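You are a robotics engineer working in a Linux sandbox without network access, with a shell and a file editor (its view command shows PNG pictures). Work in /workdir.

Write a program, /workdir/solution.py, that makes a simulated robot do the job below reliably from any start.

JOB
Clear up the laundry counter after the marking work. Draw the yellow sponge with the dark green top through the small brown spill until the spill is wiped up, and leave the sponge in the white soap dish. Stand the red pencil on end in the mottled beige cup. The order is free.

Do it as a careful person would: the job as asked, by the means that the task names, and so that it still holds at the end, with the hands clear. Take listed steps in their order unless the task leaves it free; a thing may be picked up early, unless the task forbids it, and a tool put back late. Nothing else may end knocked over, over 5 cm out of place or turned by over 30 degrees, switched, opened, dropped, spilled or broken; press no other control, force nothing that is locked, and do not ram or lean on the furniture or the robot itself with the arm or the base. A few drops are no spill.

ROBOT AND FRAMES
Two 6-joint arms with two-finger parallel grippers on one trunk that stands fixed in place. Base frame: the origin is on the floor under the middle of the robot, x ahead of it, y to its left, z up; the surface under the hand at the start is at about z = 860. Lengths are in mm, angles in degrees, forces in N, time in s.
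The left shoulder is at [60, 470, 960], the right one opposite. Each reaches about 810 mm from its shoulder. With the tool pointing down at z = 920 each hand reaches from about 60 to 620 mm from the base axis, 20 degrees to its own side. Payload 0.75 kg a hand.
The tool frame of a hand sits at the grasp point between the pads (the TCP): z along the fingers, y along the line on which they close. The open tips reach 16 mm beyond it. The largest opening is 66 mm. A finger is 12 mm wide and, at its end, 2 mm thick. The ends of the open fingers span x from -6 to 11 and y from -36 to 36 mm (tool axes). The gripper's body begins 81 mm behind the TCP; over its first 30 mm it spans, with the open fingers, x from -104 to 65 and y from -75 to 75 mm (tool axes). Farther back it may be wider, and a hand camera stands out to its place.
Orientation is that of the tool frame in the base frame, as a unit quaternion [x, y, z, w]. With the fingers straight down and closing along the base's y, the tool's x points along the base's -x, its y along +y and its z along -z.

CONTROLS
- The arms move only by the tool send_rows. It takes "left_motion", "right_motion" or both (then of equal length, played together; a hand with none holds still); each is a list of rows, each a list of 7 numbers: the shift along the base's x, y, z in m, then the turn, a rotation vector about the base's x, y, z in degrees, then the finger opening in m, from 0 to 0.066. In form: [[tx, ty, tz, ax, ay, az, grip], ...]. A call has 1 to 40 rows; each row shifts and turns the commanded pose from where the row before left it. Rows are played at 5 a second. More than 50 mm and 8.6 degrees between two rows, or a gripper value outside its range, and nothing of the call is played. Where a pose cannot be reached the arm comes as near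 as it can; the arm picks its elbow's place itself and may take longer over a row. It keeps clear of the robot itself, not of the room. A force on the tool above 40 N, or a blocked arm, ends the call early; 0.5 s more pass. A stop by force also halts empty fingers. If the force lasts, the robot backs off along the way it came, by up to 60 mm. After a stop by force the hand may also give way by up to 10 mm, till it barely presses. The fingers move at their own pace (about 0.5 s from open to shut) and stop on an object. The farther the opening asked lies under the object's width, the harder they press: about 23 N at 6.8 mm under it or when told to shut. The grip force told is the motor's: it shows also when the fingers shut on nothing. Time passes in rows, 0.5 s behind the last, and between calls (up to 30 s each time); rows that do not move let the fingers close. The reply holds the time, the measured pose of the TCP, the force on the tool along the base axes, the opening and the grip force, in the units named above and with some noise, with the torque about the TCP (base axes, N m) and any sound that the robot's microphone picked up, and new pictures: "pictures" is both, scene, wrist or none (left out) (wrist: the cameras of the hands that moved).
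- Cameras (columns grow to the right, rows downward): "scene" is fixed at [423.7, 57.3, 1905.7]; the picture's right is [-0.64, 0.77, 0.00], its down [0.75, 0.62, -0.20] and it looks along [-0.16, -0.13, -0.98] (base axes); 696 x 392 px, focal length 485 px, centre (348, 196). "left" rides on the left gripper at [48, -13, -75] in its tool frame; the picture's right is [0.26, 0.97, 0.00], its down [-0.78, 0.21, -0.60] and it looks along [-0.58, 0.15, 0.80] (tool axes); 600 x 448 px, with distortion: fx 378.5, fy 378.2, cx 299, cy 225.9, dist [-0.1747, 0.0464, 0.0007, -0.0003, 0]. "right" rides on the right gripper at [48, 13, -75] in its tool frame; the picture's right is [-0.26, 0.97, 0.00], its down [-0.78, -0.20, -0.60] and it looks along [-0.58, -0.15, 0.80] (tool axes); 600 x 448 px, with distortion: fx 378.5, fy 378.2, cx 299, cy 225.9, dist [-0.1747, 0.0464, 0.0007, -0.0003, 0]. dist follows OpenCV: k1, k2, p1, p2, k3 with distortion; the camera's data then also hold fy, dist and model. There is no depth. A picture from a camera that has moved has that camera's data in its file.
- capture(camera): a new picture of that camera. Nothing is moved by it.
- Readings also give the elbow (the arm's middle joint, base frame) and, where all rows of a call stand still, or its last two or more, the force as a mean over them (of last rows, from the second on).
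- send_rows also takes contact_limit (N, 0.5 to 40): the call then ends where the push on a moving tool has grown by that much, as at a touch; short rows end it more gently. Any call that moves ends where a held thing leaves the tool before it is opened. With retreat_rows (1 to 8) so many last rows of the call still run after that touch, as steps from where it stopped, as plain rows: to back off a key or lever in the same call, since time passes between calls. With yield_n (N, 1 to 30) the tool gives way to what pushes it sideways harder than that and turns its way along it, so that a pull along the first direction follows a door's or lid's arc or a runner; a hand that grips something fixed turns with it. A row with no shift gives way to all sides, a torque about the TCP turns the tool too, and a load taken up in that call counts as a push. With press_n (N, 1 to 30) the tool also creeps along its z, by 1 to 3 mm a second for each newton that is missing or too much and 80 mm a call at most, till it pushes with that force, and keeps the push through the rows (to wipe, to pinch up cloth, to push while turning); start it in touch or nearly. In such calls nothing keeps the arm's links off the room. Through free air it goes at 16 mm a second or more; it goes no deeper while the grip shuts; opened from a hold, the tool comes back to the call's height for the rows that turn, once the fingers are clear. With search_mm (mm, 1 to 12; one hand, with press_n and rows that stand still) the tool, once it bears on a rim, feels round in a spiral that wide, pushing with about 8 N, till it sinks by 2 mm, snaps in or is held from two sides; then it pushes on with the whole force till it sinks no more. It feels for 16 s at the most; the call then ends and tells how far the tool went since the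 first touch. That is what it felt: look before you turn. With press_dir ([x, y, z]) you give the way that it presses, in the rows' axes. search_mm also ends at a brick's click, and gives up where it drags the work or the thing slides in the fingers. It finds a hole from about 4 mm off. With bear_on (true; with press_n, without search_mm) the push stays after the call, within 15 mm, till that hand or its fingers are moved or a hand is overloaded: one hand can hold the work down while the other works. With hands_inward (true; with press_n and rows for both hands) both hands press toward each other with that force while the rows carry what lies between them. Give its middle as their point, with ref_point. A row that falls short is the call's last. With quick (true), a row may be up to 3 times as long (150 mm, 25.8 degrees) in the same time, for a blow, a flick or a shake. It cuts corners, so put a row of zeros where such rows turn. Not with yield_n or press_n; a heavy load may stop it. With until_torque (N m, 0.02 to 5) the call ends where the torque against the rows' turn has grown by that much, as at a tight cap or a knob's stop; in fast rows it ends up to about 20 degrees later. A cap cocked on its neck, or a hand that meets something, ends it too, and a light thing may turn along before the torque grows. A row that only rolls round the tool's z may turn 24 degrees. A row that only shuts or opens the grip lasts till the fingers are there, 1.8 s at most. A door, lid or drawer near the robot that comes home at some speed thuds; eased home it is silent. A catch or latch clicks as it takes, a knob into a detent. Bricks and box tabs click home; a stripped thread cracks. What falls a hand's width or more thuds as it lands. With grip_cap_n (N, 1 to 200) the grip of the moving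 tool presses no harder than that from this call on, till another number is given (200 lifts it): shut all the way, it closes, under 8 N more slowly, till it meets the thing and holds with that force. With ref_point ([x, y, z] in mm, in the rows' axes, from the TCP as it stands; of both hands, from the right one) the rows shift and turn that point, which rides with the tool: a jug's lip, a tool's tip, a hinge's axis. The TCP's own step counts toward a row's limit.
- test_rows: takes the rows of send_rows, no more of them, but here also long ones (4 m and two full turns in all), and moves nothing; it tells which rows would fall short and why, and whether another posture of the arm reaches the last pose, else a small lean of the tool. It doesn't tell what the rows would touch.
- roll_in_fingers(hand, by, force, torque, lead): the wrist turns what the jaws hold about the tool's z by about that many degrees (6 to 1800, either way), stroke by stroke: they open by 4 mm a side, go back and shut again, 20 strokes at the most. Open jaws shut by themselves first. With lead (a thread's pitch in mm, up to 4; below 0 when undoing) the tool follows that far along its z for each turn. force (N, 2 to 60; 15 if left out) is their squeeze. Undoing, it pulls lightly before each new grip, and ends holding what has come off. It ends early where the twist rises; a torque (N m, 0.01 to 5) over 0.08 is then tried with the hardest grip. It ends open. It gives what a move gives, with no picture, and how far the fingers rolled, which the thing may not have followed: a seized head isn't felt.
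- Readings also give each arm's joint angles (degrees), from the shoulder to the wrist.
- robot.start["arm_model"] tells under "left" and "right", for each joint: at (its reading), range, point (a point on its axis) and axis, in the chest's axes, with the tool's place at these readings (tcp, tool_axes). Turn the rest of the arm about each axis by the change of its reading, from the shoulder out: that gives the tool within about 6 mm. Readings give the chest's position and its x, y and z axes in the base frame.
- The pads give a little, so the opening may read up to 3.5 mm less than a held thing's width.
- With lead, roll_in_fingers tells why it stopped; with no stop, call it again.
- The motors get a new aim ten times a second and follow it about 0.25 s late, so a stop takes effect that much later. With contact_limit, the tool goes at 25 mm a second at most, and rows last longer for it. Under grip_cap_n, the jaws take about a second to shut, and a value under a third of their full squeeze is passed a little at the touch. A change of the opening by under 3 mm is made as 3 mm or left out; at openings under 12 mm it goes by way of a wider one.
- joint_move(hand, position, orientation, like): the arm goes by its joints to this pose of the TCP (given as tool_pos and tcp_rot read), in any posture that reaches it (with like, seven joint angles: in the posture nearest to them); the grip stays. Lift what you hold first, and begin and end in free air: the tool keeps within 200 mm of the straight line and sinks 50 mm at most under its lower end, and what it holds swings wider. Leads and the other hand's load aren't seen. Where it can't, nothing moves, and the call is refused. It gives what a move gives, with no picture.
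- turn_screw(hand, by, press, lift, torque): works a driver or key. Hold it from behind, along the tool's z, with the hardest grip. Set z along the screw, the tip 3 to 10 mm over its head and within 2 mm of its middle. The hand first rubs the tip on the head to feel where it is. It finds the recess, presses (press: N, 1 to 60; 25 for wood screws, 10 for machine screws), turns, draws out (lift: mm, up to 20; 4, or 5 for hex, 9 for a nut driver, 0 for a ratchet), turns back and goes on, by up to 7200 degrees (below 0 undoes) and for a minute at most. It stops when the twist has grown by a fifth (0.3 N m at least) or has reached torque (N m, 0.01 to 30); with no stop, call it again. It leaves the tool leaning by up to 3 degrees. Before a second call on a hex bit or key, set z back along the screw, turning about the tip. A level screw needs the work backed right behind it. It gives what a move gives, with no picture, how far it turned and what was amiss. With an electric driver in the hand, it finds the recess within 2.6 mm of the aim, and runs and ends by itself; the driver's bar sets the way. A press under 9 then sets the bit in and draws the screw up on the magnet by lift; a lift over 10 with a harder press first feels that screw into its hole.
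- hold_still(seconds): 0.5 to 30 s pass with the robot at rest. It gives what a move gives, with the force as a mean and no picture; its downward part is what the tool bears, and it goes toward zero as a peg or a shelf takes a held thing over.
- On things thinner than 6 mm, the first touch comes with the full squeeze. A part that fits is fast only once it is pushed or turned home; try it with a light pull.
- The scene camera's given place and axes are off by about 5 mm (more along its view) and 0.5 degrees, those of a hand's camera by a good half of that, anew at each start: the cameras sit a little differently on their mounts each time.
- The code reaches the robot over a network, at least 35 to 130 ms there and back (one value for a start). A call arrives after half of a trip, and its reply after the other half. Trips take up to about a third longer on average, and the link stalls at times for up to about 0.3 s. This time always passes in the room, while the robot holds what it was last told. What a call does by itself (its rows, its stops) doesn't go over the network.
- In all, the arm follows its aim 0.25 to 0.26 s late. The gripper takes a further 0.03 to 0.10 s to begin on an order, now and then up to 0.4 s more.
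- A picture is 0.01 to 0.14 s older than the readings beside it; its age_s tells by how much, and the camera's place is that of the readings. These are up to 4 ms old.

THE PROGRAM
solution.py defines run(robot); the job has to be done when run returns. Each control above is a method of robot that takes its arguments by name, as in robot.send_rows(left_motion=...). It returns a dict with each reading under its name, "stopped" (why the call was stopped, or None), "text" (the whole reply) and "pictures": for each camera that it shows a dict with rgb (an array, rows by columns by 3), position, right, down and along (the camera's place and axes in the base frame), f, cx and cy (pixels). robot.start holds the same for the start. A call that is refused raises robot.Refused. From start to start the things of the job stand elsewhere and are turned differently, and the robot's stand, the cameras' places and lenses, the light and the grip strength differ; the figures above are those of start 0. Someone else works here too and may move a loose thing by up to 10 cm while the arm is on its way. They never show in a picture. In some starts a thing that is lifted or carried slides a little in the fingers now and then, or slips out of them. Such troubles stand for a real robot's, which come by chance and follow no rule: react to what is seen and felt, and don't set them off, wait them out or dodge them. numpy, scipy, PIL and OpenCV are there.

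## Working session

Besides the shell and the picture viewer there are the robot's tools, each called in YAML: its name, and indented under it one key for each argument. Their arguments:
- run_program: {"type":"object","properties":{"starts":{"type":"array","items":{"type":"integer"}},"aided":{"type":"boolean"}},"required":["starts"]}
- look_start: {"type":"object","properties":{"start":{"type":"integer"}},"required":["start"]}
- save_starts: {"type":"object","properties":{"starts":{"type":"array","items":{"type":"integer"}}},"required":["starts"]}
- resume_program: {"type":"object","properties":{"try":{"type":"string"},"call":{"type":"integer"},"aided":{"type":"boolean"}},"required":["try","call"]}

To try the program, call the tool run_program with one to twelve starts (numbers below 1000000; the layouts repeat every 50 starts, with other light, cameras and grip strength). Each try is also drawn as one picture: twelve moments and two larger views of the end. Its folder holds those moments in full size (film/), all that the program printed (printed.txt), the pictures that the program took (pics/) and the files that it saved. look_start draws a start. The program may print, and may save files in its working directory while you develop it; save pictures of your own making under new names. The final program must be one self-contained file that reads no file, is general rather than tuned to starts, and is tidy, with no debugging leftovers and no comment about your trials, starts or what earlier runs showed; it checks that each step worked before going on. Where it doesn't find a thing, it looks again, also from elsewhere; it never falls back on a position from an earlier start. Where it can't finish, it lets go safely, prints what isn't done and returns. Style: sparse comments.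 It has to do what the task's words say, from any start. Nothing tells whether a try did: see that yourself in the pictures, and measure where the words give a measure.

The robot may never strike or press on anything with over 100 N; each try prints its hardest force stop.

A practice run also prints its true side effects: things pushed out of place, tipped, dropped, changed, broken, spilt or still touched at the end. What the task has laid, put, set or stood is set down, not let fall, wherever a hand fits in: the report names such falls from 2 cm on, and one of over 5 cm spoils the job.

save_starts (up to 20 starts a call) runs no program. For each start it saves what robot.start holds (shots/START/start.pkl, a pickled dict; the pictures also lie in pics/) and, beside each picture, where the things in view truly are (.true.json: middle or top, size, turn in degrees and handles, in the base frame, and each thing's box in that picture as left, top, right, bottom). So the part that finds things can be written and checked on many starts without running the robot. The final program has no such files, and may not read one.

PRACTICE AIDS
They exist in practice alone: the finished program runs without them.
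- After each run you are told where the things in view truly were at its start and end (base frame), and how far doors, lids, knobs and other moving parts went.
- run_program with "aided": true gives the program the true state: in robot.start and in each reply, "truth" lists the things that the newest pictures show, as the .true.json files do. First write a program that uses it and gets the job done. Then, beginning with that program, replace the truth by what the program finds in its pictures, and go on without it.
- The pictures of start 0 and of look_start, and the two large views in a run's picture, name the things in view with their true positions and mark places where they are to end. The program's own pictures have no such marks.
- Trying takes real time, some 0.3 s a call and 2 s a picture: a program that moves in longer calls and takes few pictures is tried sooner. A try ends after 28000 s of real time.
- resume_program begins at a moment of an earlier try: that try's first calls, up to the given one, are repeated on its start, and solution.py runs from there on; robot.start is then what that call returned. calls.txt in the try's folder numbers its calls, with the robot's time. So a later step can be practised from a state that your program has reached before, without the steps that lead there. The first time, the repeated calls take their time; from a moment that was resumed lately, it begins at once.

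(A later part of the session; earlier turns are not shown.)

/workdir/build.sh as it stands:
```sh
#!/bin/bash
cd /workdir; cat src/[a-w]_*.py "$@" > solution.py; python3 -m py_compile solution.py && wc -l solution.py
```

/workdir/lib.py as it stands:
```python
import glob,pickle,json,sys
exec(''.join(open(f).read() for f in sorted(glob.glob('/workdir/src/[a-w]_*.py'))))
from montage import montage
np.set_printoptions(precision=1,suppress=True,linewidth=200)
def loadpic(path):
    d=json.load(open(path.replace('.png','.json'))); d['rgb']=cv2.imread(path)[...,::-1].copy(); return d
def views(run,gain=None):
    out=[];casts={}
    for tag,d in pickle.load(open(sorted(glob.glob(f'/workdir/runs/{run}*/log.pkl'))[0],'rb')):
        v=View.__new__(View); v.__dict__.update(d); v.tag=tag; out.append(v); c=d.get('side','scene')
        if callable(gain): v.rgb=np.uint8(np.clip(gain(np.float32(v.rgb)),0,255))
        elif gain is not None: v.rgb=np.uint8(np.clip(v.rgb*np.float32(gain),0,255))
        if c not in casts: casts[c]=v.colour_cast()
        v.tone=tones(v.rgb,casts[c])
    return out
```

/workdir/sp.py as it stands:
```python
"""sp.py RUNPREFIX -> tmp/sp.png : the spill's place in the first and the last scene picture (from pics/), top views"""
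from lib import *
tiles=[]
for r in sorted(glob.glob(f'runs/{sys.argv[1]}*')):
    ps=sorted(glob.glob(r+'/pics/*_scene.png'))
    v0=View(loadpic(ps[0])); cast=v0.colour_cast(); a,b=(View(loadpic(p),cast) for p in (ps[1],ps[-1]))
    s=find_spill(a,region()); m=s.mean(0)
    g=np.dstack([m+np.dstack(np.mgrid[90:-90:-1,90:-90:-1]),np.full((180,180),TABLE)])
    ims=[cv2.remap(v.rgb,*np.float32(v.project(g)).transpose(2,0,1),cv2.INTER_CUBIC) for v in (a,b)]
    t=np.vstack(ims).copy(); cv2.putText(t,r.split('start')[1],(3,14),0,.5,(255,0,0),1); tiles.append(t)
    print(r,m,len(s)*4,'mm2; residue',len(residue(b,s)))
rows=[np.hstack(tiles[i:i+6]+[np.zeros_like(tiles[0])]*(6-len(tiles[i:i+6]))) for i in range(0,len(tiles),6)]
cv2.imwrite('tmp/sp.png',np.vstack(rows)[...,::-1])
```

View /workdir/tmp/sp.png

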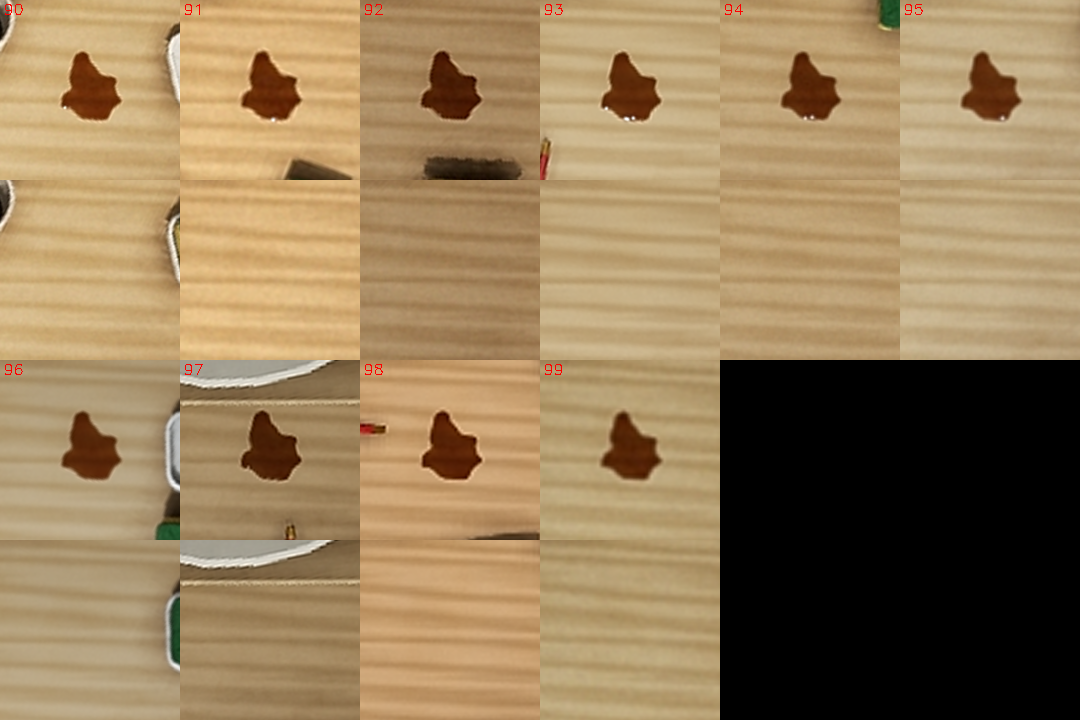

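View /workdir/runs/062_start99/film.png

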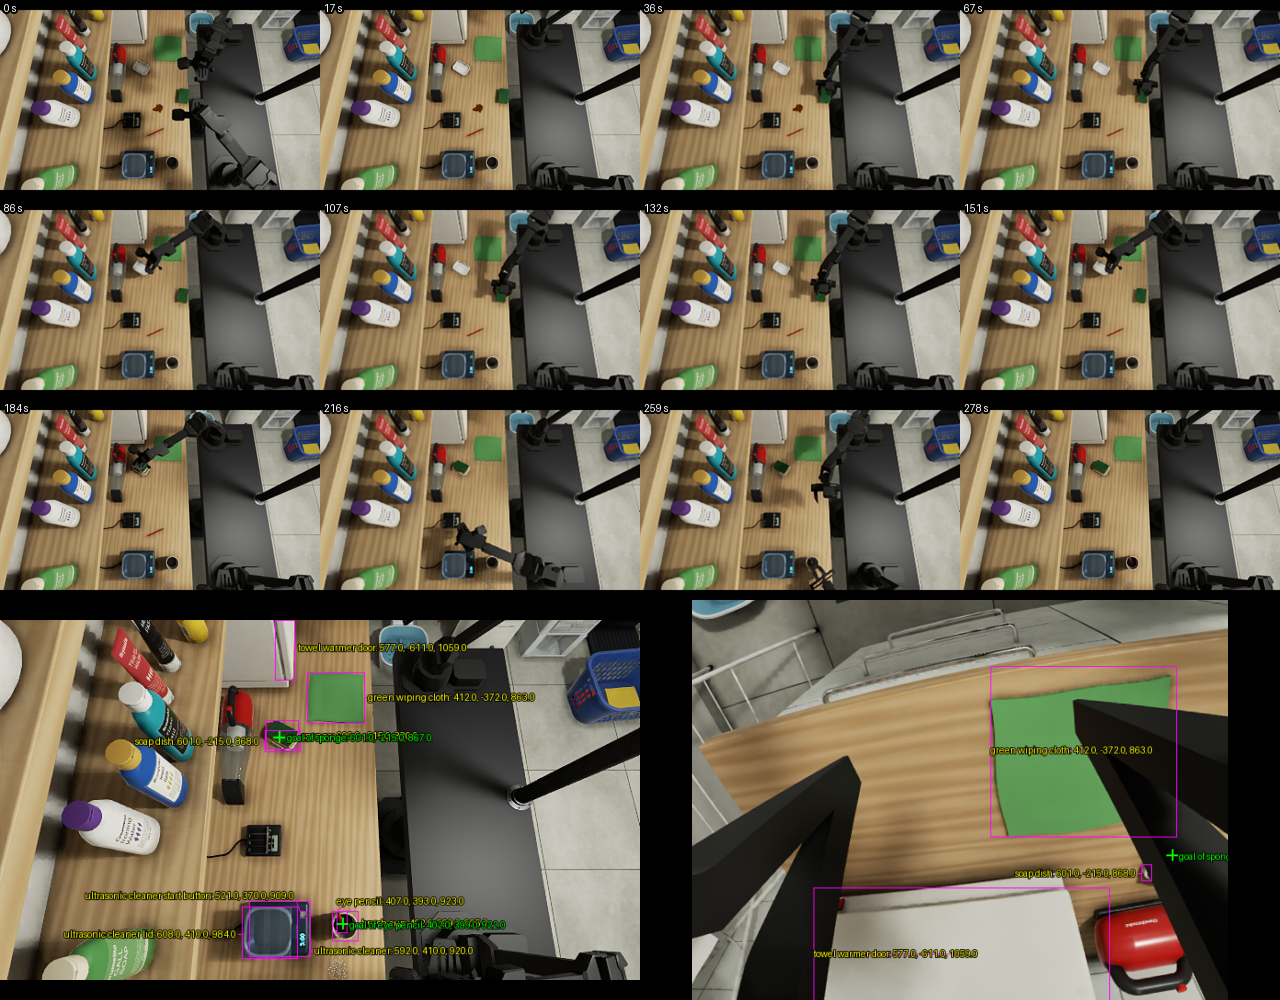

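run_program:
  starts: [7302,15457,28609,41212,53715,66818,70921,84024,97127,110230,123337,136439]

```text
start 7302: the program ran to its end; ended at 222 s after 115 calls; force stops 0; side effects: none; picture: runs/063_start7302/film.png
truly, at the start (base frame, mm): sponge middle [364.0, -131.0, 876.0]; soap dish middle [601.0, -198.0, 868.0], turned -21.0 degrees; eye pencil middle [314.0, 135.0, 864.0], turned -14.0 degrees; brush cup middle [404.0, 377.0, 905.0], turned 159.0 degrees; green wiping cloth middle [412.0, -372.0, 863.0], its own corners [[313.0, -268.0, 863.0], [307.0, -466.0, 863.0], [506.0, -472.0, 864.0], [512.0, -275.0, 865.0]], 100% lying open
truly, at the end (base frame, mm): sponge middle [602.0, -196.0, 880.0]; soap dish middle [601.0, -198.0, 868.0], turned -21.0 degrees; eye pencil middle [411.0, 371.0, 923.0], turned -153.0 degrees; brush cup middle [404.0, 377.0, 905.0], turned 159.0 degrees; mixing cup middle [420.0, 650.0, 903.0], turned -90.0 degrees; green wiping cloth middle [412.0, -372.0, 863.0], its own corners [[313.0, -268.0, 863.0], [307.0, -466.0, 863.0], [506.0, -472.0, 864.0], [512.0, -275.0, 865.0]], 100% lying open; towel warmer door middle [577.0, -611.0, 1059.0], turned to 0.0 degrees (shut 0.0, open 110.0); ultrasonic cleaner lid middle [608.0, 410.0, 984.0], turned to -0.0 degrees (shut 0.0, open 105.0); ultrasonic cleaner middle [592.0, 410.0, 920.0], turned -90.0 degrees
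truly, parts that move: ultrasonic cleaner lid turns from 0 (shut) to 105 (open) degrees: -0 at the start, -0 to -0 on the way, -0 at the end; ultrasonic cleaner start button slides from 0 (shut) to 4 (open) mm: -0 at the start, -0 to -0 on the way, -0 at the end; towel warmer door turns from 0 (shut) to 110 (open) degrees: 0 at the start, 0 to 0 on the way, 0 at the end; hand vacuum power button slides from 0 (shut) to 2 (open) mm: -0 at the start, -0 to -0 on the way, -0 at the end; battery charger spring contact slides from 0 (shut) to 4 (open) mm: -0 at the start, -0 to -0 on the way, -0 at the end; cleaning cupboard right door turns from 0 (shut) to 100 (open) degrees: 0 at the start, 0 to 0 on the way, 0 at the end; sensor soap dispenser switch turns from -11 (shut) to 11 (open) degrees: -11 at the start, -11 to -11 on the way, -11 at the end
Done: wiping up the spill.
Done: leaving the sponge in the soap dish.
Done: standing the pencil in the cup.

start 15457: the program ran to its end; ended at 220 s after 120 calls; force stops 0; side effects: none; picture: runs/063_start15457/film.png
truly, at the start (base frame, mm): sponge middle [403.0, -36.0, 876.0]; soap dish middle [633.0, -194.0, 868.0], turned 170.0 degrees; eye pencil middle [374.0, 239.0, 864.0], turned 6.0 degrees; brush cup middle [551.0, 186.0, 905.0], turned 156.0 degrees; green wiping cloth middle [462.0, -372.0, 863.0], its own corners [[363.0, -268.0, 863.0], [357.0, -466.0, 863.0], [556.0, -472.0, 864.0], [562.0, -275.0, 865.0]], 100% lying open; ultrasonic cleaner start button middle [571.0, 370.0, 909.0], slid to -0.0 (shut 0.0, open 4.0)
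truly, at the end (base frame, mm): sponge middle [630.0, -191.0, 880.0]; soap dish middle [633.0, -194.0, 868.0], turned 170.0 degrees; eye pencil middle [554.0, 177.0, 925.0], turned 25.0 degrees; brush cup middle [551.0, 186.0, 905.0], turned 156.0 degrees; green wiping cloth middle [462.0, -372.0, 863.0], its own corners [[363.0, -268.0, 863.0], [357.0, -466.0, 863.0], [556.0, -472.0, 864.0], [562.0, -275.0, 865.0]], 100% lying open; towel warmer door middle [627.0, -611.0, 1059.0], turned to 0.0 degrees (shut 0.0, open 110.0)
truly, parts that move: ultrasonic cleaner start button slides from 0 (shut) to 4 (open) mm: -0 at the start, -0 to -0 on the way, -0 at the end; ultrasonic cleaner lid turns from 0 (shut) to 105 (open) degrees: -0 at the start, -0 to -0 on the way, -0 at the end; towel warmer door turns from 0 (shut) to 110 (open) degrees: 0 at the start, 0 to 0 on the way, 0 at the end; cleaning cupboard right door turns from 0 (shut) to 100 (open) degrees: 0 at the start, 0 to 0 on the way, 0 at the end; hand vacuum power button slides from 0 (shut) to 2 (open) mm: -0 at the start, -0 to -0 on the way, -0 at the end; battery charger spring contact slides from 0 (shut) to 4 (open) mm: -0 at the start, -0 to -0 on the way, -0 at the end; metal paste tube flip top turns from 0 (shut) to 150 (open) degrees: -0 at the start, -0 to -0 on the way, -0 at the end; travel wash tube flip top turns from 0 (shut) to 150 (open) degrees: -0 at the start, -0 to -0 on the way, -0 at the end
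Done: wiping up the spill.
Done: leaving the sponge in the soap dish.
Done: standing the pencil in the cup.

start 28609: the program ran to its end; ended at 206 s after 113 calls; force stops 0; side effects: none; picture: runs/063_start28609/film.png
truly, at the start (base frame, mm): sponge middle [384.0, -139.0, 876.0]; soap dish middle [604.0, -171.0, 868.0], turned 60.0 degrees; eye pencil middle [325.0, 64.0, 864.0], turned -4.0 degrees; brush cup middle [334.0, 213.0, 905.0], turned 112.0 degrees; green wiping cloth middle [412.0, -372.0, 863.0], its own corners [[313.0, -268.0, 863.0], [307.0, -466.0, 863.0], [506.0, -472.0, 864.0], [512.0, -275.0, 865.0]], 100% lying open
truly, at the end (base frame, mm): sponge middle [606.0, -171.0, 880.0]; soap dish middle [604.0, -171.0, 868.0], turned 60.0 degrees; eye pencil middle [332.0, 195.0, 930.0], turned 3.0 degrees; brush cup middle [334.0, 213.0, 905.0], turned 112.0 degrees; green wiping cloth middle [412.0, -372.0, 863.0], its own corners [[313.0, -268.0, 863.0], [307.0, -466.0, 863.0], [506.0, -472.0, 864.0], [512.0, -275.0, 865.0]], 100% lying open; towel warmer door middle [577.0, -611.0, 1059.0], turned to 0.0 degrees (shut 0.0, open 110.0)
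truly, parts that move: ultrasonic cleaner lid turns from 0 (shut) to 105 (open) degrees: -0 at the start, -0 to -0 on the way, -0 at the end; ultrasonic cleaner start button slides from 0 (shut) to 4 (open) mm: -0 at the start, -0 to -0 on the way, -0 at the end; towel warmer door turns from 0 (shut) to 110 (open) degrees: 0 at the start, 0 to 0 on the way, 0 at the end; hand vacuum power button slides from 0 (shut) to 2 (open) mm: -0 at the start, -0 to -0 on the way, -0 at the end; battery charger spring contact slides from 0 (shut) to 4 (open) mm: -0 at the start, -0 to -0 on the way, -0 at the end; cleaning cupboard right door turns from 0 (shut) to 100 (open) degrees: 0 at the start, 0 to 0 on the way, 0 at the end
Done: wiping up the spill.
Done: leaving the sponge in the soap dish.
Done: standing the pencil in the cup.

start 41212: the program ran to its end; ended at 219 s after 122 calls; force stops 0; side effects: none; picture: runs/063_start41212/film.png
truly, at the start (base frame, mm): sponge middle [378.0, -141.0, 876.0]; soap dish middle [595.0, -360.0, 868.0], turned -141.0 degrees; eye pencil middle [353.0, 46.0, 864.0], turned 22.0 degrees; brush cup middle [367.0, 225.0, 905.0], turned -106.0 degrees; mixing cup middle [420.0, 550.0, 903.0], turned -90.0 degrees; ultrasonic cleaner lid middle [608.0, 310.0, 984.0], turned to -0.0 degrees (shut 0.0, open 105.0); ultrasonic cleaner start button middle [521.0, 270.0, 909.0], slid to -0.0 (shut 0.0, open 4.0); green wiping cloth middle [412.0, -472.0, 863.0], its own corners [[313.0, -368.0, 863.0], [307.0, -566.0, 863.0], [506.0, -572.0, 864.0], [512.0, -375.0, 865.0]], 100% lying open; ultrasonic cleaner middle [592.0, 310.0, 920.0], turned -90.0 degrees; sensor soap dispenser middle [566.0, 710.0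, 947.0], turned -90.0 degrees
truly, at the end (base frame, mm): sponge middle [595.0, -360.0, 880.0]; soap dish middle [595.0, -360.0, 868.0], turned -141.0 degrees; eye pencil middle [335.0, 176.0, 933.0], turned -4.0 degrees; brush cup middle [337.0, 172.0, 905.0], turned -106.0 degrees; mixing cup middle [420.0, 550.0, 903.0], turned -90.0 degrees; green wiping cloth middle [412.0, -472.0, 863.0], its own corners [[313.0, -368.0, 863.0], [307.0, -566.0, 863.0], [506.0, -572.0, 864.0], [512.0, -375.0, 865.0]], 100% lying open; ultrasonic cleaner start button middle [521.0, 270.0, 909.0], slid to -0.0 (shut 0.0, open 4.0); towel warmer door middle [577.0, -711.0, 1059.0], turned to 0.0 degrees (shut 0.0, open 110.0); ultrasonic cleaner lid middle [608.0, 310.0, 984.0], turned to -0.0 degrees (shut 0.0, open 105.0)
truly, parts that move: ultrasonic cleaner lid turns from 0 (shut) to 105 (open) degrees: -0 at the start, -0 to -0 on the way, -0 at the end; ultrasonic cleaner start button slides from 0 (shut) to 4 (open) mm: -0 at the start, -0 to -0 on the way, -0 at the end; sensor soap dispenser switch turns from -11 (shut) to 11 (open) degrees: -11 at the start, -11 to -11 on the way, -11 at the end; towel warmer door turns from 0 (shut) to 110 (open) degrees: 0 at the start, 0 to 0 on the way, 0 at the end; hand vacuum power button slides from 0 (shut) to 2 (open) mm: -0 at the start, -0 to -0 on the way, -0 at the end; cleaning cupboard right door turns from 0 (shut) to 100 (open) degrees: 0 at the start, 0 to 0 on the way, 0 at the end; battery charger spring contact slides from 0 (shut) to 4 (open) mm: -0 at the start, -0 to -0 on the way, -0 at the end; mending chest top drawer slides from 0 (shut) to 420 (open) mm: 0 at the start, 0 to 0 on the way, 0 at the end
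Done: wiping up the spill.
Done: leaving the sponge in the soap dish.
Done: standing the pencil in the cup.

start 53715: the program ran to its end; ended at 204 s after 113 calls; force stops 0; side effects: none; picture: runs/063_start53715/film.png
truly, at the start (base frame, mm): sponge middle [309.0, -44.0, 876.0]; soap dish middle [610.0, -244.0, 868.0], turned -95.0 degrees; eye pencil middle [435.0, 128.0, 864.0], turned -125.0 degrees; brush cup middle [329.0, 255.0, 905.0], turned -91.0 degrees; ultrasonic cleaner start button middle [521.0, 320.0, 909.0], slid to -0.0 (shut 0.0, open 4.0); green wiping cloth middle [412.0, -422.0, 863.0], its own corners [[313.0, -318.0, 863.0], [307.0, -516.0, 863.0], [506.0, -522.0, 864.0], [512.0, -325.0, 865.0]], 100% lying open
truly, at the end (base frame, mm): sponge middle [609.0, -246.0, 880.0]; soap dish middle [610.0, -244.0, 868.0], turned -95.0 degrees; eye pencil middle [326.0, 247.0, 923.0], turned -140.0 degrees; brush cup middle [329.0, 255.0, 905.0], turned -91.0 degrees; green wiping cloth middle [412.0, -422.0, 863.0], its own corners [[313.0, -318.0, 863.0], [307.0, -516.0, 863.0], [506.0, -522.0, 864.0], [512.0, -325.0, 865.0]], 100% lying open; towel warmer door middle [577.0, -661.0, 1059.0], turned to 0.0 degrees (shut 0.0, open 110.0)
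truly, parts that move: ultrasonic cleaner start button slides from 0 (shut) to 4 (open) mm: -0 at the start, -0 to -0 on the way, -0 at the end; ultrasonic cleaner lid turns from 0 (shut) to 105 (open) degrees: -0 at the start, -0 to -0 on the way, -0 at the end; towel warmer door turns from 0 (shut) to 110 (open) degrees: 0 at the start, 0 to 0 on the way, 0 at the end; battery charger spring contact slides from 0 (shut) to 4 (open) mm: -0 at the start, -0 to -0 on the way, -0 at the end; hand vacuum power button slides from 0 (shut) to 2 (open) mm: -0 at the start, -0 to -0 on the way, -0 at the end
Done: wiping up the spill.
Done: leaving the sponge in the soap dish.
Done: standing the pencil in the cup.

start 66818: the program ran to its end; ended at 235 s after 121 calls; force stops 1, the hardest at 40 N; side effects: none; picture: runs/063_start66818/film.png
truly, at the start (base frame, mm): sponge middle [348.0, -151.0, 876.0]; soap dish middle [515.0, -280.0, 868.0], turned -125.0 degrees; eye pencil middle [343.0, 79.0, 864.0], turned -60.0 degrees; brush cup middle [478.0, 100.0, 905.0], turned -43.0 degrees; ultrasonic cleaner start button middle [521.0, 270.0, 909.0], slid to -0.0 (shut 0.0, open 4.0); green wiping cloth middle [412.0, -472.0, 863.0], its own corners [[313.0, -368.0, 863.0], [307.0, -566.0, 863.0], [506.0, -572.0, 864.0], [512.0, -375.0, 865.0]], 100% lying open; ultrasonic cleaner lid middle [608.0, 310.0, 984.0], turned to -0.0 degrees (shut 0.0, open 105.0)
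truly, at the end (base frame, mm): sponge middle [515.0, -280.0, 880.0]; soap dish middle [515.0, -280.0, 868.0], turned -125.0 degrees; eye pencil middle [481.0, 101.0, 933.0], turned 27.0 degrees; brush cup middle [478.0, 100.0, 905.0], turned -43.0 degrees; mixing cup middle [420.0, 550.0, 903.0], turned -90.0 degrees; green wiping cloth middle [412.0, -472.0, 863.0], its own corners [[313.0, -368.0, 863.0], [307.0, -566.0, 863.0], [506.0, -572.0, 864.0], [512.0, -375.0, 865.0]], 100% lying open; ultrasonic cleaner start button middle [521.0, 270.0, 909.0], slid to -0.0 (shut 0.0, open 4.0); ultrasonic cleaner lid middle [608.0, 310.0, 984.0], turned to -0.0 degrees (shut 0.0, open 105.0); towel warmer door middle [577.0, -711.0, 1059.0], turned to 0.0 degrees (shut 0.0, open 110.0)
truly, parts that move: ultrasonic cleaner start button slides from 0 (shut) to 4 (open) mm: -0 at the start, -0 to -0 on the way, -0 at the end; ultrasonic cleaner lid turns from 0 (shut) to 105 (open) degrees: -0 at the start, -0 to -0 on the way, -0 at the end; towel warmer door turns from 0 (shut) to 110 (open) degrees: 0 at the start, 0 to 0 on the way, 0 at the end; hand vacuum power button slides from 0 (shut) to 2 (open) mm: -0 at the start, -0 to -0 on the way, -0 at the end; battery charger spring contact slides from 0 (shut) to 4 (open) mm: -0 at the start, -0 to -0 on the way, -0 at the end
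Trouble: the fingers missed the pencil.
Done: wiping up the spill.
Done: leaving the sponge in the soap dish.
Done: standing the pencil in the cup.

start 70921: the program ran to its end; ended at 220 s after 116 calls; force stops 0; side effects: none; picture: runs/063_start70921/film.png
truly, at the start (base frame, mm): sponge middle [470.0, -88.0, 876.0]; soap dish middle [458.0, -229.0, 868.0], turned 12.0 degrees; eye pencil middle [338.0, 115.0, 864.0], turned -3.0 degrees; brush cup middle [382.0, 306.0, 905.0], turned 96.0 degrees; ultrasonic cleaner start button middle [521.0, 320.0, 909.0], slid to -0.0 (shut 0.0, open 4.0); green wiping cloth middle [412.0, -422.0, 863.0], its own corners [[313.0, -318.0, 863.0], [307.0, -516.0, 863.0], [506.0, -522.0, 864.0], [512.0, -325.0, 865.0]], 100% lying open; ultrasonic cleaner lid middle [608.0, 360.0, 984.0], turned to -0.0 degrees (shut 0.0, open 105.0)
truly, at the end (base frame, mm): sponge middle [543.0, -231.0, 880.0]; soap dish middle [543.0, -231.0, 868.0], turned 12.0 degrees; eye pencil middle [385.0, 288.0, 931.0], turned 30.0 degrees; brush cup middle [382.0, 306.0, 905.0], turned 96.0 degrees; mixing cup middle [420.0, 600.0, 903.0], turned -90.0 degrees; green wiping cloth middle [412.0, -422.0, 863.0], its own corners [[313.0, -318.0, 863.0], [307.0, -516.0, 863.0], [506.0, -522.0, 864.0], [512.0, -325.0, 865.0]], 100% lying open; ultrasonic cleaner start button middle [521.0, 320.0, 909.0], slid to -0.0 (shut 0.0, open 4.0); towel warmer door middle [577.0, -661.0, 1059.0], turned to 0.0 degrees (shut 0.0, open 110.0); ultrasonic cleaner lid middle [608.0, 360.0, 984.0], turned to -0.0 degrees (shut 0.0, open 105.0); ultrasonic cleaner middle [592.0, 360.0, 920.0], turned -90.0 degrees
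truly, parts that move: ultrasonic cleaner start button slides from 0 (shut) to 4 (open) mm: -0 at the start, -0 to -0 on the way, -0 at the end; ultrasonic cleaner lid turns from 0 (shut) to 105 (open) degrees: -0 at the start, -0 to -0 on the way, -0 at the end; towel warmer door turns from 0 (shut) to 110 (open) degrees: 0 at the start, 0 to 0 on the way, 0 at the end; hand vacuum power button slides from 0 (shut) to 2 (open) mm: -0 at the start, -0 to -0 on the way, -0 at the end; battery charger spring contact slides from 0 (shut) to 4 (open) mm: -0 at the start, -0 to -0 on the way, -0 at the end; sensor soap dispenser switch turns from -11 (shut) to 11 (open) degrees: -11 at the start, -11 to -11 on the way, -11 at the end
Trouble: the dish is not where it was.
Done: wiping up the spill.
Done: leaving the sponge in the soap dish.
Done: standing the pencil in the cup.

start 84024: the program ran to its end; ended at 214 s after 113 calls; force stops 0; side effects: none; picture: runs/063_start84024/film.png
truly, at the start (base frame, mm): sponge middle [386.0, -20.0, 876.0]; soap dish middle [667.0, -138.0, 868.0], turned -26.0 degrees; eye pencil middle [404.0, 133.0, 864.0], turned 148.0 degrees; brush cup middle [410.0, 253.0, 905.0], turned -22.0 degrees; ultrasonic cleaner start button middle [571.0, 320.0, 909.0], slid to -0.0 (shut 0.0, open 4.0)
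truly, at the end (base frame, mm): sponge middle [669.0, -138.0, 880.0]; soap dish middle [667.0, -138.0, 868.0], turned -25.0 degrees; eye pencil middle [411.0, 246.0, 923.0], turned -122.0 degrees; brush cup middle [410.0, 253.0, 905.0], turned -22.0 degrees; mixing cup middle [470.0, 600.0, 903.0], turned -90.0 degrees; green wiping cloth middle [462.0, -422.0, 863.0], its own corners [[363.0, -318.0, 863.0], [357.0, -516.0, 863.0], [556.0, -522.0, 864.0], [562.0, -325.0, 865.0]], 100% lying open; ultrasonic cleaner start button middle [571.0, 320.0, 909.0], slid to -0.0 (shut 0.0, open 4.0)
truly, parts that move: ultrasonic cleaner start button slides from 0 (shut) to 4 (open) mm: -0 at the start, -0 to -0 on the way, -0 at the end; ultrasonic cleaner lid turns from 0 (shut) to 105 (open) degrees: -0 at the start, -0 to -0 on the way, -0 at the end; towel warmer door turns from 0 (shut) to 110 (open) degrees: 0 at the start, 0 to 0 on the way, 0 at the end; battery charger spring contact slides from 0 (shut) to 4 (open) mm: -0 at the start, -0 to -0 on the way, -0 at the end; cleaning cupboard right door turns from 0 (shut) to 100 (open) degrees: 0 at the start, 0 to 0 on the way, 0 at the end; hand vacuum power button slides from 0 (shut) to 2 (open) mm: -0 at the start, -0 to -0 on the way, -0 at the end
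Done: wiping up the spill.
Done: leaving the sponge in the soap dish.
Done: standing the pencil in the cup.

start 97127: the program ran to its end; ended at 206 s after 106 calls; force stops 0; side effects: none; picture: runs/063_start97127/film.png
truly, at the start (base frame, mm): sponge middle [365.0, -173.0, 876.0]; soap dish middle [525.0, -134.0, 868.0], turned 7.0 degrees; eye pencil middle [328.0, 94.0, 864.0], turned 109.0 degrees; brush cup middle [361.0, 279.0, 905.0], turned 146.0 degrees; ultrasonic cleaner start button middle [521.0, 320.0, 909.0], slid to -0.0 (shut 0.0, open 4.0); green wiping cloth middle [412.0, -422.0, 863.0], its own corners [[313.0, -318.0, 863.0], [307.0, -516.0, 863.0], [506.0, -522.0, 864.0], [512.0, -325.0, 865.0]], 100% lying open; ultrasonic cleaner lid middle [608.0, 360.0, 984.0], turned to -0.0 degrees (shut 0.0, open 105.0)
truly, at the end (base frame, mm): sponge middle [526.0, -132.0, 880.0]; soap dish middle [525.0, -134.0, 868.0], turned 7.0 degrees; eye pencil middle [362.0, 259.0, 931.0], turned 10.0 degrees; brush cup middle [361.0, 279.0, 905.0], turned 146.0 degrees; mixing cup middle [420.0, 600.0, 903.0], turned -90.0 degrees; green wiping cloth middle [412.0, -422.0, 863.0], its own corners [[313.0, -318.0, 863.0], [307.0, -516.0, 863.0], [506.0, -522.0, 864.0], [512.0, -325.0, 865.0]], 100% lying open; ultrasonic cleaner start button middle [521.0, 320.0, 909.0], slid to -0.0 (shut 0.0, open 4.0); towel warmer door middle [577.0, -661.0, 1059.0], turned to 0.0 degrees (shut 0.0, open 110.0); ultrasonic cleaner lid middle [608.0, 360.0, 984.0], turned to -0.0 degrees (shut 0.0, open 105.0)
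truly, parts that move: ultrasonic cleaner start button slides from 0 (shut) to 4 (open) mm: -0 at the start, -0 to -0 on the way, -0 at the end; ultrasonic cleaner lid turns from 0 (shut) to 105 (open) degrees: -0 at the start, -0 to -0 on the way, -0 at the end; towel warmer door turns from 0 (shut) to 110 (open) degrees: 0 at the start, 0 to 0 on the way, 0 at the end; hand vacuum power button slides from 0 (shut) to 2 (open) mm: -0 at the start, -0 to -0 on the way, -0 at the end; battery charger spring contact slides from 0 (shut) to 4 (open) mm: -0 at the start, -0 to -0 on the way, -0 at the end
Done: wiping up the spill.
Done: leaving the sponge in the soap dish.
Done: standing the pencil in the cup.

start 110230: the program ran to its end; ended at 218 s after 116 calls; force stops 0; side effects: none; picture: runs/063_start110230/film.png
truly, at the start (base frame, mm): sponge middle [363.0, -90.0, 876.0]; soap dish middle [469.0, -124.0, 868.0], turned -87.0 degrees; eye pencil middle [355.0, 58.0, 864.0], turned 28.0 degrees; brush cup middle [341.0, 249.0, 905.0], turned 2.0 degrees; green wiping cloth middle [412.0, -372.0, 863.0], its own corners [[313.0, -268.0, 863.0], [307.0, -466.0, 863.0], [506.0, -472.0, 864.0], [512.0, -275.0, 865.0]], 100% lying open
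truly, at the end (base frame, mm): sponge middle [467.0, -124.0, 880.0]; soap dish middle [469.0, -124.0, 868.0], turned -87.0 degrees; eye pencil middle [345.0, 232.0, 930.0], turned 22.0 degrees; brush cup middle [341.0, 249.0, 905.0], turned 2.0 degrees; green wiping cloth middle [412.0, -372.0, 863.0], its own corners [[313.0, -268.0, 863.0], [307.0, -466.0, 863.0], [506.0, -472.0, 864.0], [512.0, -275.0, 865.0]], 100% lying open; towel warmer door middle [577.0, -611.0, 1059.0], turned to 0.0 degrees (shut 0.0, open 110.0)
truly, parts that move: ultrasonic cleaner lid turns from 0 (shut) to 105 (open) degrees: -0 at the start, -0 to -0 on the way, -0 at the end; ultrasonic cleaner start button slides from 0 (shut) to 4 (open) mm: -0 at the start, -0 to -0 on the way, -0 at the end; towel warmer door turns from 0 (shut) to 110 (open) degrees: 0 at the start, 0 to 0 on the way, 0 at the end; battery charger spring contact slides from 0 (shut) to 4 (open) mm: -0 at the start, -0 to -0 on the way, -0 at the end; cleaning cupboard right door turns from 0 (shut) to 100 (open) degrees: 0 at the start, 0 to 0 on the way, 0 at the end
Done: wiping up the spill.
Done: leaving the sponge in the soap dish.
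Done: standing the pencil in the cup.

start 123337: the program ran to its end; ended at 287 s after 157 calls; force stops 0; side effects: none; picture: runs/063_start123337/film.png
truly, at the start (base frame, mm): sponge middle [480.0, -183.0, 876.0]; soap dish middle [628.0, -129.0, 868.0], turned 70.0 degrees; eye pencil middle [384.0, 163.0, 864.0], turned 4.0 degrees; brush cup middle [498.0, 250.0, 905.0], turned -180.0 degrees; green wiping cloth middle [462.0, -372.0, 863.0], its own corners [[363.0, -268.0, 863.0], [357.0, -466.0, 863.0], [556.0, -472.0, 864.0], [562.0, -275.0, 865.0]], 100% lying open
truly, at the end (base frame, mm): sponge middle [627.0, -127.0, 880.0]; soap dish middle [628.0, -129.0, 868.0], turned 70.0 degrees; eye pencil middle [508.0, 234.0, 931.0], turned 32.0 degrees; brush cup middle [498.0, 250.0, 905.0], turned -180.0 degrees; green wiping cloth middle [462.0, -372.0, 863.0], its own corners [[363.0, -268.0, 863.0], [357.0, -466.0, 863.0], [556.0, -472.0, 864.0], [562.0, -275.0, 865.0]], 100% lying open; towel warmer door middle [627.0, -611.0, 1059.0], turned to 0.0 degrees (shut 0.0, open 110.0)
truly, parts that move: ultrasonic cleaner start button slides from 0 (shut) to 4 (open) mm: -0 at the start, -0 to -0 on the way, -0 at the end; ultrasonic cleaner lid turns from 0 (shut) to 105 (open) degrees: -0 at the start, -0 to -0 on the way, -0 at the end; towel warmer door turns from 0 (shut) to 110 (open) degrees: 0 at the start, 0 to 0 on the way, 0 at the end; hand vacuum power button slides from 0 (shut) to 2 (open) mm: -0 at the start, -0 to -0 on the way, -0 at the end; mending chest top drawer slides from 0 (shut) to 420 (open) mm: 0 at the start, 0 to 0 on the way, 0 at the end; battery charger spring contact slides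 from 0 (shut) to 4 (open) mm: -0 at the start, -0 to -0 on the way, -0 at the end; cleaning cupboard right door turns from 0 (shut) to 100 (open) degrees: 0 at the start, 0 to 0 on the way, 0 at the end
Trouble: a finger came down on the sponge.
Trouble: a finger came down on the sponge.
Done: wiping up the spill.
Done: leaving the sponge in the soap dish.
Done: standing the pencil in the cup.

start 136439: the program ran to its end; ended at 205 s after 112 calls; force stops 0; side effects: none; picture: runs/063_start136439/film.png
truly, at the start (base frame, mm): sponge middle [479.0, -171.0, 876.0]; soap dish middle [631.0, -268.0, 868.0], turned 177.0 degrees; eye pencil middle [430.0, 148.0, 864.0], turned -24.0 degrees; brush cup middle [482.0, 276.0, 905.0], turned -138.0 degrees; ultrasonic cleaner start button middle [571.0, 320.0, 909.0], slid to -0.0 (shut 0.0, open 4.0)
truly, at the end (base frame, mm): sponge middle [628.0, -269.0, 880.0]; soap dish middle [631.0, -268.0, 868.0], turned 177.0 degrees; eye pencil middle [485.0, 257.0, 930.0], turned 17.0 degrees; brush cup middle [482.0, 276.0, 905.0], turned -137.0 degrees; mixing cup middle [470.0, 600.0, 903.0], turned -90.0 degrees; green wiping cloth middle [462.0, -422.0, 863.0], its own corners [[363.0, -318.0, 863.0], [357.0, -516.0, 863.0], [556.0, -522.0, 864.0], [562.0, -325.0, 865.0]], 100% lying open
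truly, parts that move: ultrasonic cleaner start button slides from 0 (shut) to 4 (open) mm: -0 at the start, -0 to -0 on the way, -0 at the end; ultrasonic cleaner lid turns from 0 (shut) to 105 (open) degrees: -0 at the start, -0 to -0 on the way, -0 at the end; towel warmer door turns from 0 (shut) to 110 (open) degrees: 0 at the start, 0 to 0 on the way, 0 at the end; hand vacuum power button slides from 0 (shut) to 2 (open) mm: -0 at the start, -0 to -0 on the way, -0 at the end; cleaning cupboard right door turns from 0 (shut) to 100 (open) degrees: 0 at the start, 0 to 0 on the way, 0 at the end; battery charger spring contact slides from 0 (shut) to 4 (open) mm: -0 at the start, -0 to -0 on the way, -0 at the end
Done: wiping up the spill.
Done: leaving the sponge in the soap dish.
Done: standing the pencil in the cup.
```

```bash
cd /workdir && PYTHONPATH=.:$PYTHONPATH python3 sp.py 063; cat runs/063_start66818/calls.txt | sed -n 75,121p | cut -c1-220; ls runs/063_start66818 runs/063_start66818/pics | head -80
```

```text
runs/063_start110230 [470.4  75.7] 2224 mm2; residue 0
runs/063_start123337 [533.5  78.8] 2388 mm2; residue 0
runs/063_start136439 [525.7   9.9] 2276 mm2; residue 0
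runs/063_start15457 [520.7  64.3] 2220 mm2; residue 0
runs/063_start28609 [480.1  65.5] 2100 mm2; residue 0
runs/063_start41212 [493.1 -30.7] 2132 mm2; residue 0
runs/063_start53715 [494.3  24.1] 2436 mm2; residue 0
runs/063_start66818 [480.9 -25.1] 2308 mm2; residue 0
runs/063_start70921 [479.4  18. ] 2424 mm2; residue 0
runs/063_start7302 [475.7  66.3] 2332 mm2; residue 0
runs/063_start84024 [529.7  18.9] 2196 mm2; residue 0
runs/063_start97127 [485.   12.4] 2088 mm2; residue 0
75 133.5 s send_rows
76 134.9 s send_rows
77 135.7 s send_rows
78 139.3 s send_rows
79 139.4 s capture
80 142.3 s capture
81 151.0 s send_rows
82 151.8 s send_rows
83 154.3 s send_rows
84 155.2 s send_rows
85 156.0 s send_rows
86 157.6 s send_rows
87 158.5 s send_rows
88 160.1 s send_rows
89 161.8 s send_rows
90 163.0 s send_rows
91 168.6 s send_rows
92 168.7 s capture
93 177.3 s send_rows
94 178.1 s send_rows
95 180.8 s send_rows
96 181.6 s send_rows
97 182.4 s send_rows
98 183.2 s send_rows
99 184.0 s send_rows
100 185.7 s send_rows
101 187.1 s send_rows
102 188.5 s send_rows
103 194.1 s send_rows
104 199.3 s send_rows
105 200.2 s send_rows
106 202.9 s send_rows
107 203.7 s send_rows
108 205.7 s send_rows
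109 206.6 s send_rows
110 210.0 s send_rows
111 210.8 s send_rows
112 211.7 s send_rows
113 212.5 s send_rows
114 215.0 s send_rows
115 217.0 s send_rows
116 217.8 s send_rows
117 222.1 s send_rows
118 229.7 s send_rows
119 232.0 s send_rows
120 232.1 s capture
121 234.9 s capture
runs/063_start66818:
calls.txt
film
film.png
pics
printed.txt
solution.py

runs/063_start66818/pics:
000_left.json
000_left.png
000_right.json
000_right.png
000_scene.json
000_scene.png
001_left.json
001_left.png
003_left.json
003_left.png
006_left.json
006_left.png
007_right.json
007_right.png
009_right.json
009_right.png
012_right.json
012_right.png
013_scene.json
013_scene.png
014_scene.json
014_scene.png
017_right.json
017_right.png
019_right.json
019_right.png
021_right.json
021_right.png
024_right.json
024_right.png
030_right.json
030_right.png
033_right.json
033_right.png
040_right.json
040_right.png
046_right.json
046_right.png
053_right.json
053_right.png
056_scene.json
056_scene.png
057_scene.json
057_scene.png
060_right.json
060_right.png
062_right.json
062_right.png
065_right.json
065_right.png
067_right.json
067_right.png
070_right.json
070_right.png
077_right.json
077_right.png
080_right.json
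080_right.png
083_right.json
083_right.png
084_scene.json
084_scene.png
086_right.json
086_right.png
088_right.json
088_right.png
092_right.json
092_right.png
094_right.json
094_right.png
096_scene.json
```

View /workdir/tmp/sp.png

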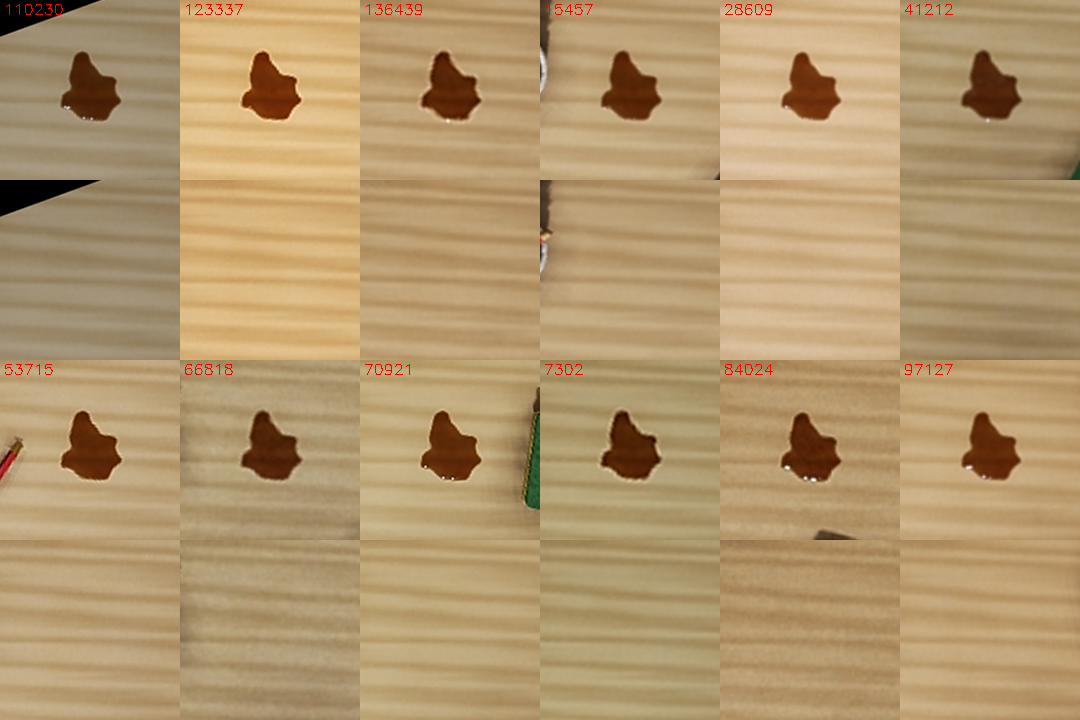

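```bash
cd /workdir && ls runs/063_start66818/pics | grep png | tail -24 | tr '\n' ' '; cmp solution.py runs/063_start66818/solution.py && echo same; python3 - <<'E'
import glob,cv2,numpy as np
fs=sorted(glob.glob('runs/063_start66818/pics/*.png'))
i=[k for k,f in enumerate(fs) if 'left' in f and int(f.split('/')[-1][:3])>50]
sel=fs[i[0]-1:i[0]+5]
ims=[]
for f in sel:
    im=cv2.resize(cv2.imread(f),(520,360)); cv2.putText(im,f.split('/')[-1],(5,20),0,0.6,(0,0,255),2); ims.append(im)
cv2.imwrite('tmp/p66818.png',np.vstack([np.hstack(ims[:3]),np.hstack(ims[3:6])]))
E
```

```text
065_right.png 067_right.png 070_right.png 077_right.png 080_right.png 083_right.png 084_scene.png 086_right.png 088_right.png 092_right.png 094_right.png 096_scene.png 097_scene.png 100_left.png 102_left.png 112_scene.png 114_left.png 117_left.png 128_right.png 130_right.png 135_right.png 140_right.png 145_scene.png 146_scene.png same
```

View /workdir/tmp/p66818.png

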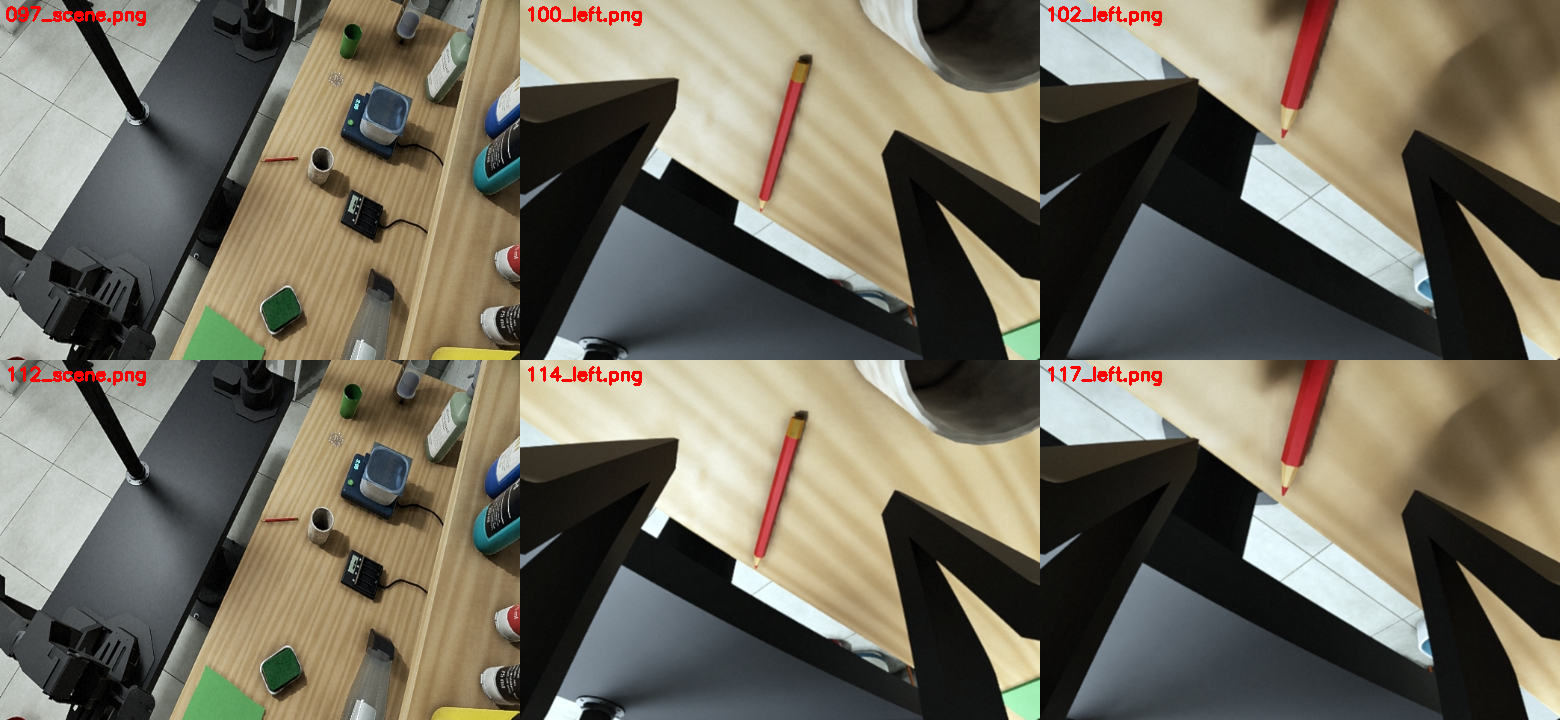

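```bash
cd /workdir && cmp solution.py runs/062_start90/solution.py && cmp solution.py runs/063_start136439/solution.py && echo "tested file is in place"; grep -nE "open\(|truth|pickle|imwrite|np\.save|np\.load" solution.py; grep -H Trouble runs/06[23]_*/printed.txt; echo ---; grep -HE "Trouble|Not done" runs/053_*/printed.txt | cut -c1-130
```

```text
tested file is in place
runs/062_start96/printed.txt:Trouble: a finger came down on the sponge.
runs/062_start99/printed.txt:Trouble: the dish is not where it was.
runs/063_start123337/printed.txt:Trouble: a finger came down on the sponge.
runs/063_start123337/printed.txt:Trouble: a finger came down on the sponge.
runs/063_start66818/printed.txt:Trouble: the fingers missed the pencil.
runs/063_start70921/printed.txt:Trouble: the dish is not where it was.
---
runs/053_start42/printed.txt:Trouble: the sponge left the fingers.
runs/053_start42/printed.txt:Trouble: the sponge left the fingers.
runs/053_start42/printed.txt:Trouble: the sponge is nowhere to be seen.
runs/053_start42/printed.txt:Trouble: the cup is not where it was.
runs/053_start43/printed.txt:Trouble: the dish is not where it was.
runs/053_start43/printed.txt:Trouble: the dish is not where it was.
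runs/053_start44/printed.txt:Trouble: the dish is not where it was.
runs/053_start46/printed.txt:Trouble: the sponge is not where it was.
runs/053_start46/printed.txt:Trouble: the sponge is not where it was.
runs/053_start46/printed.txt:Trouble: the sponge is not where it was.
runs/053_start46/printed.txt:Trouble: the sponge is not where it was.
runs/053_start46/printed.txt:Trouble: the sponge is not where it was.
runs/053_start46/printed.txt:Trouble: the sponge is not where it was.
runs/053_start46/printed.txt:Trouble: the dish is not where it was.
runs/053_start46/printed.txt:Trouble: the dish is not where it was.
runs/053_start46/printed.txt:Trouble: the dish is not where it was.
runs/053_start46/printed.txt:Trouble: the dish is not where it was.
runs/053_start46/printed.txt:Trouble: the dish is not where it was.
runs/053_start46/printed.txt:Trouble: the dish is not where it was.
runs/053_start46/printed.txt:Trouble: the pencil could not be lined up with the cup.
runs/053_start46/printed.txt:Trouble: a pose is out of reach.
runs/053_start46/printed.txt:Trouble: a pose is out of reach.
runs/053_start46/printed.txt:Trouble: a pose is out of reach.
runs/053_start46/printed.txt:Trouble: a pose is out of reach.
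runs/053_start46/printed.txt:Trouble: a pose is out of reach.
runs/053_start46/printed.txt:Not done: wiping up the spill.
runs/053_start46/printed.txt:Not done: leaving the sponge in the soap dish.
runs/053_start46/printed.txt:Not done: standing the pencil in the cup.
runs/053_start47/printed.txt:Trouble: the sponge left the fingers.
runs/053_start49/printed.txt:Trouble: the dish is not where it was.
```

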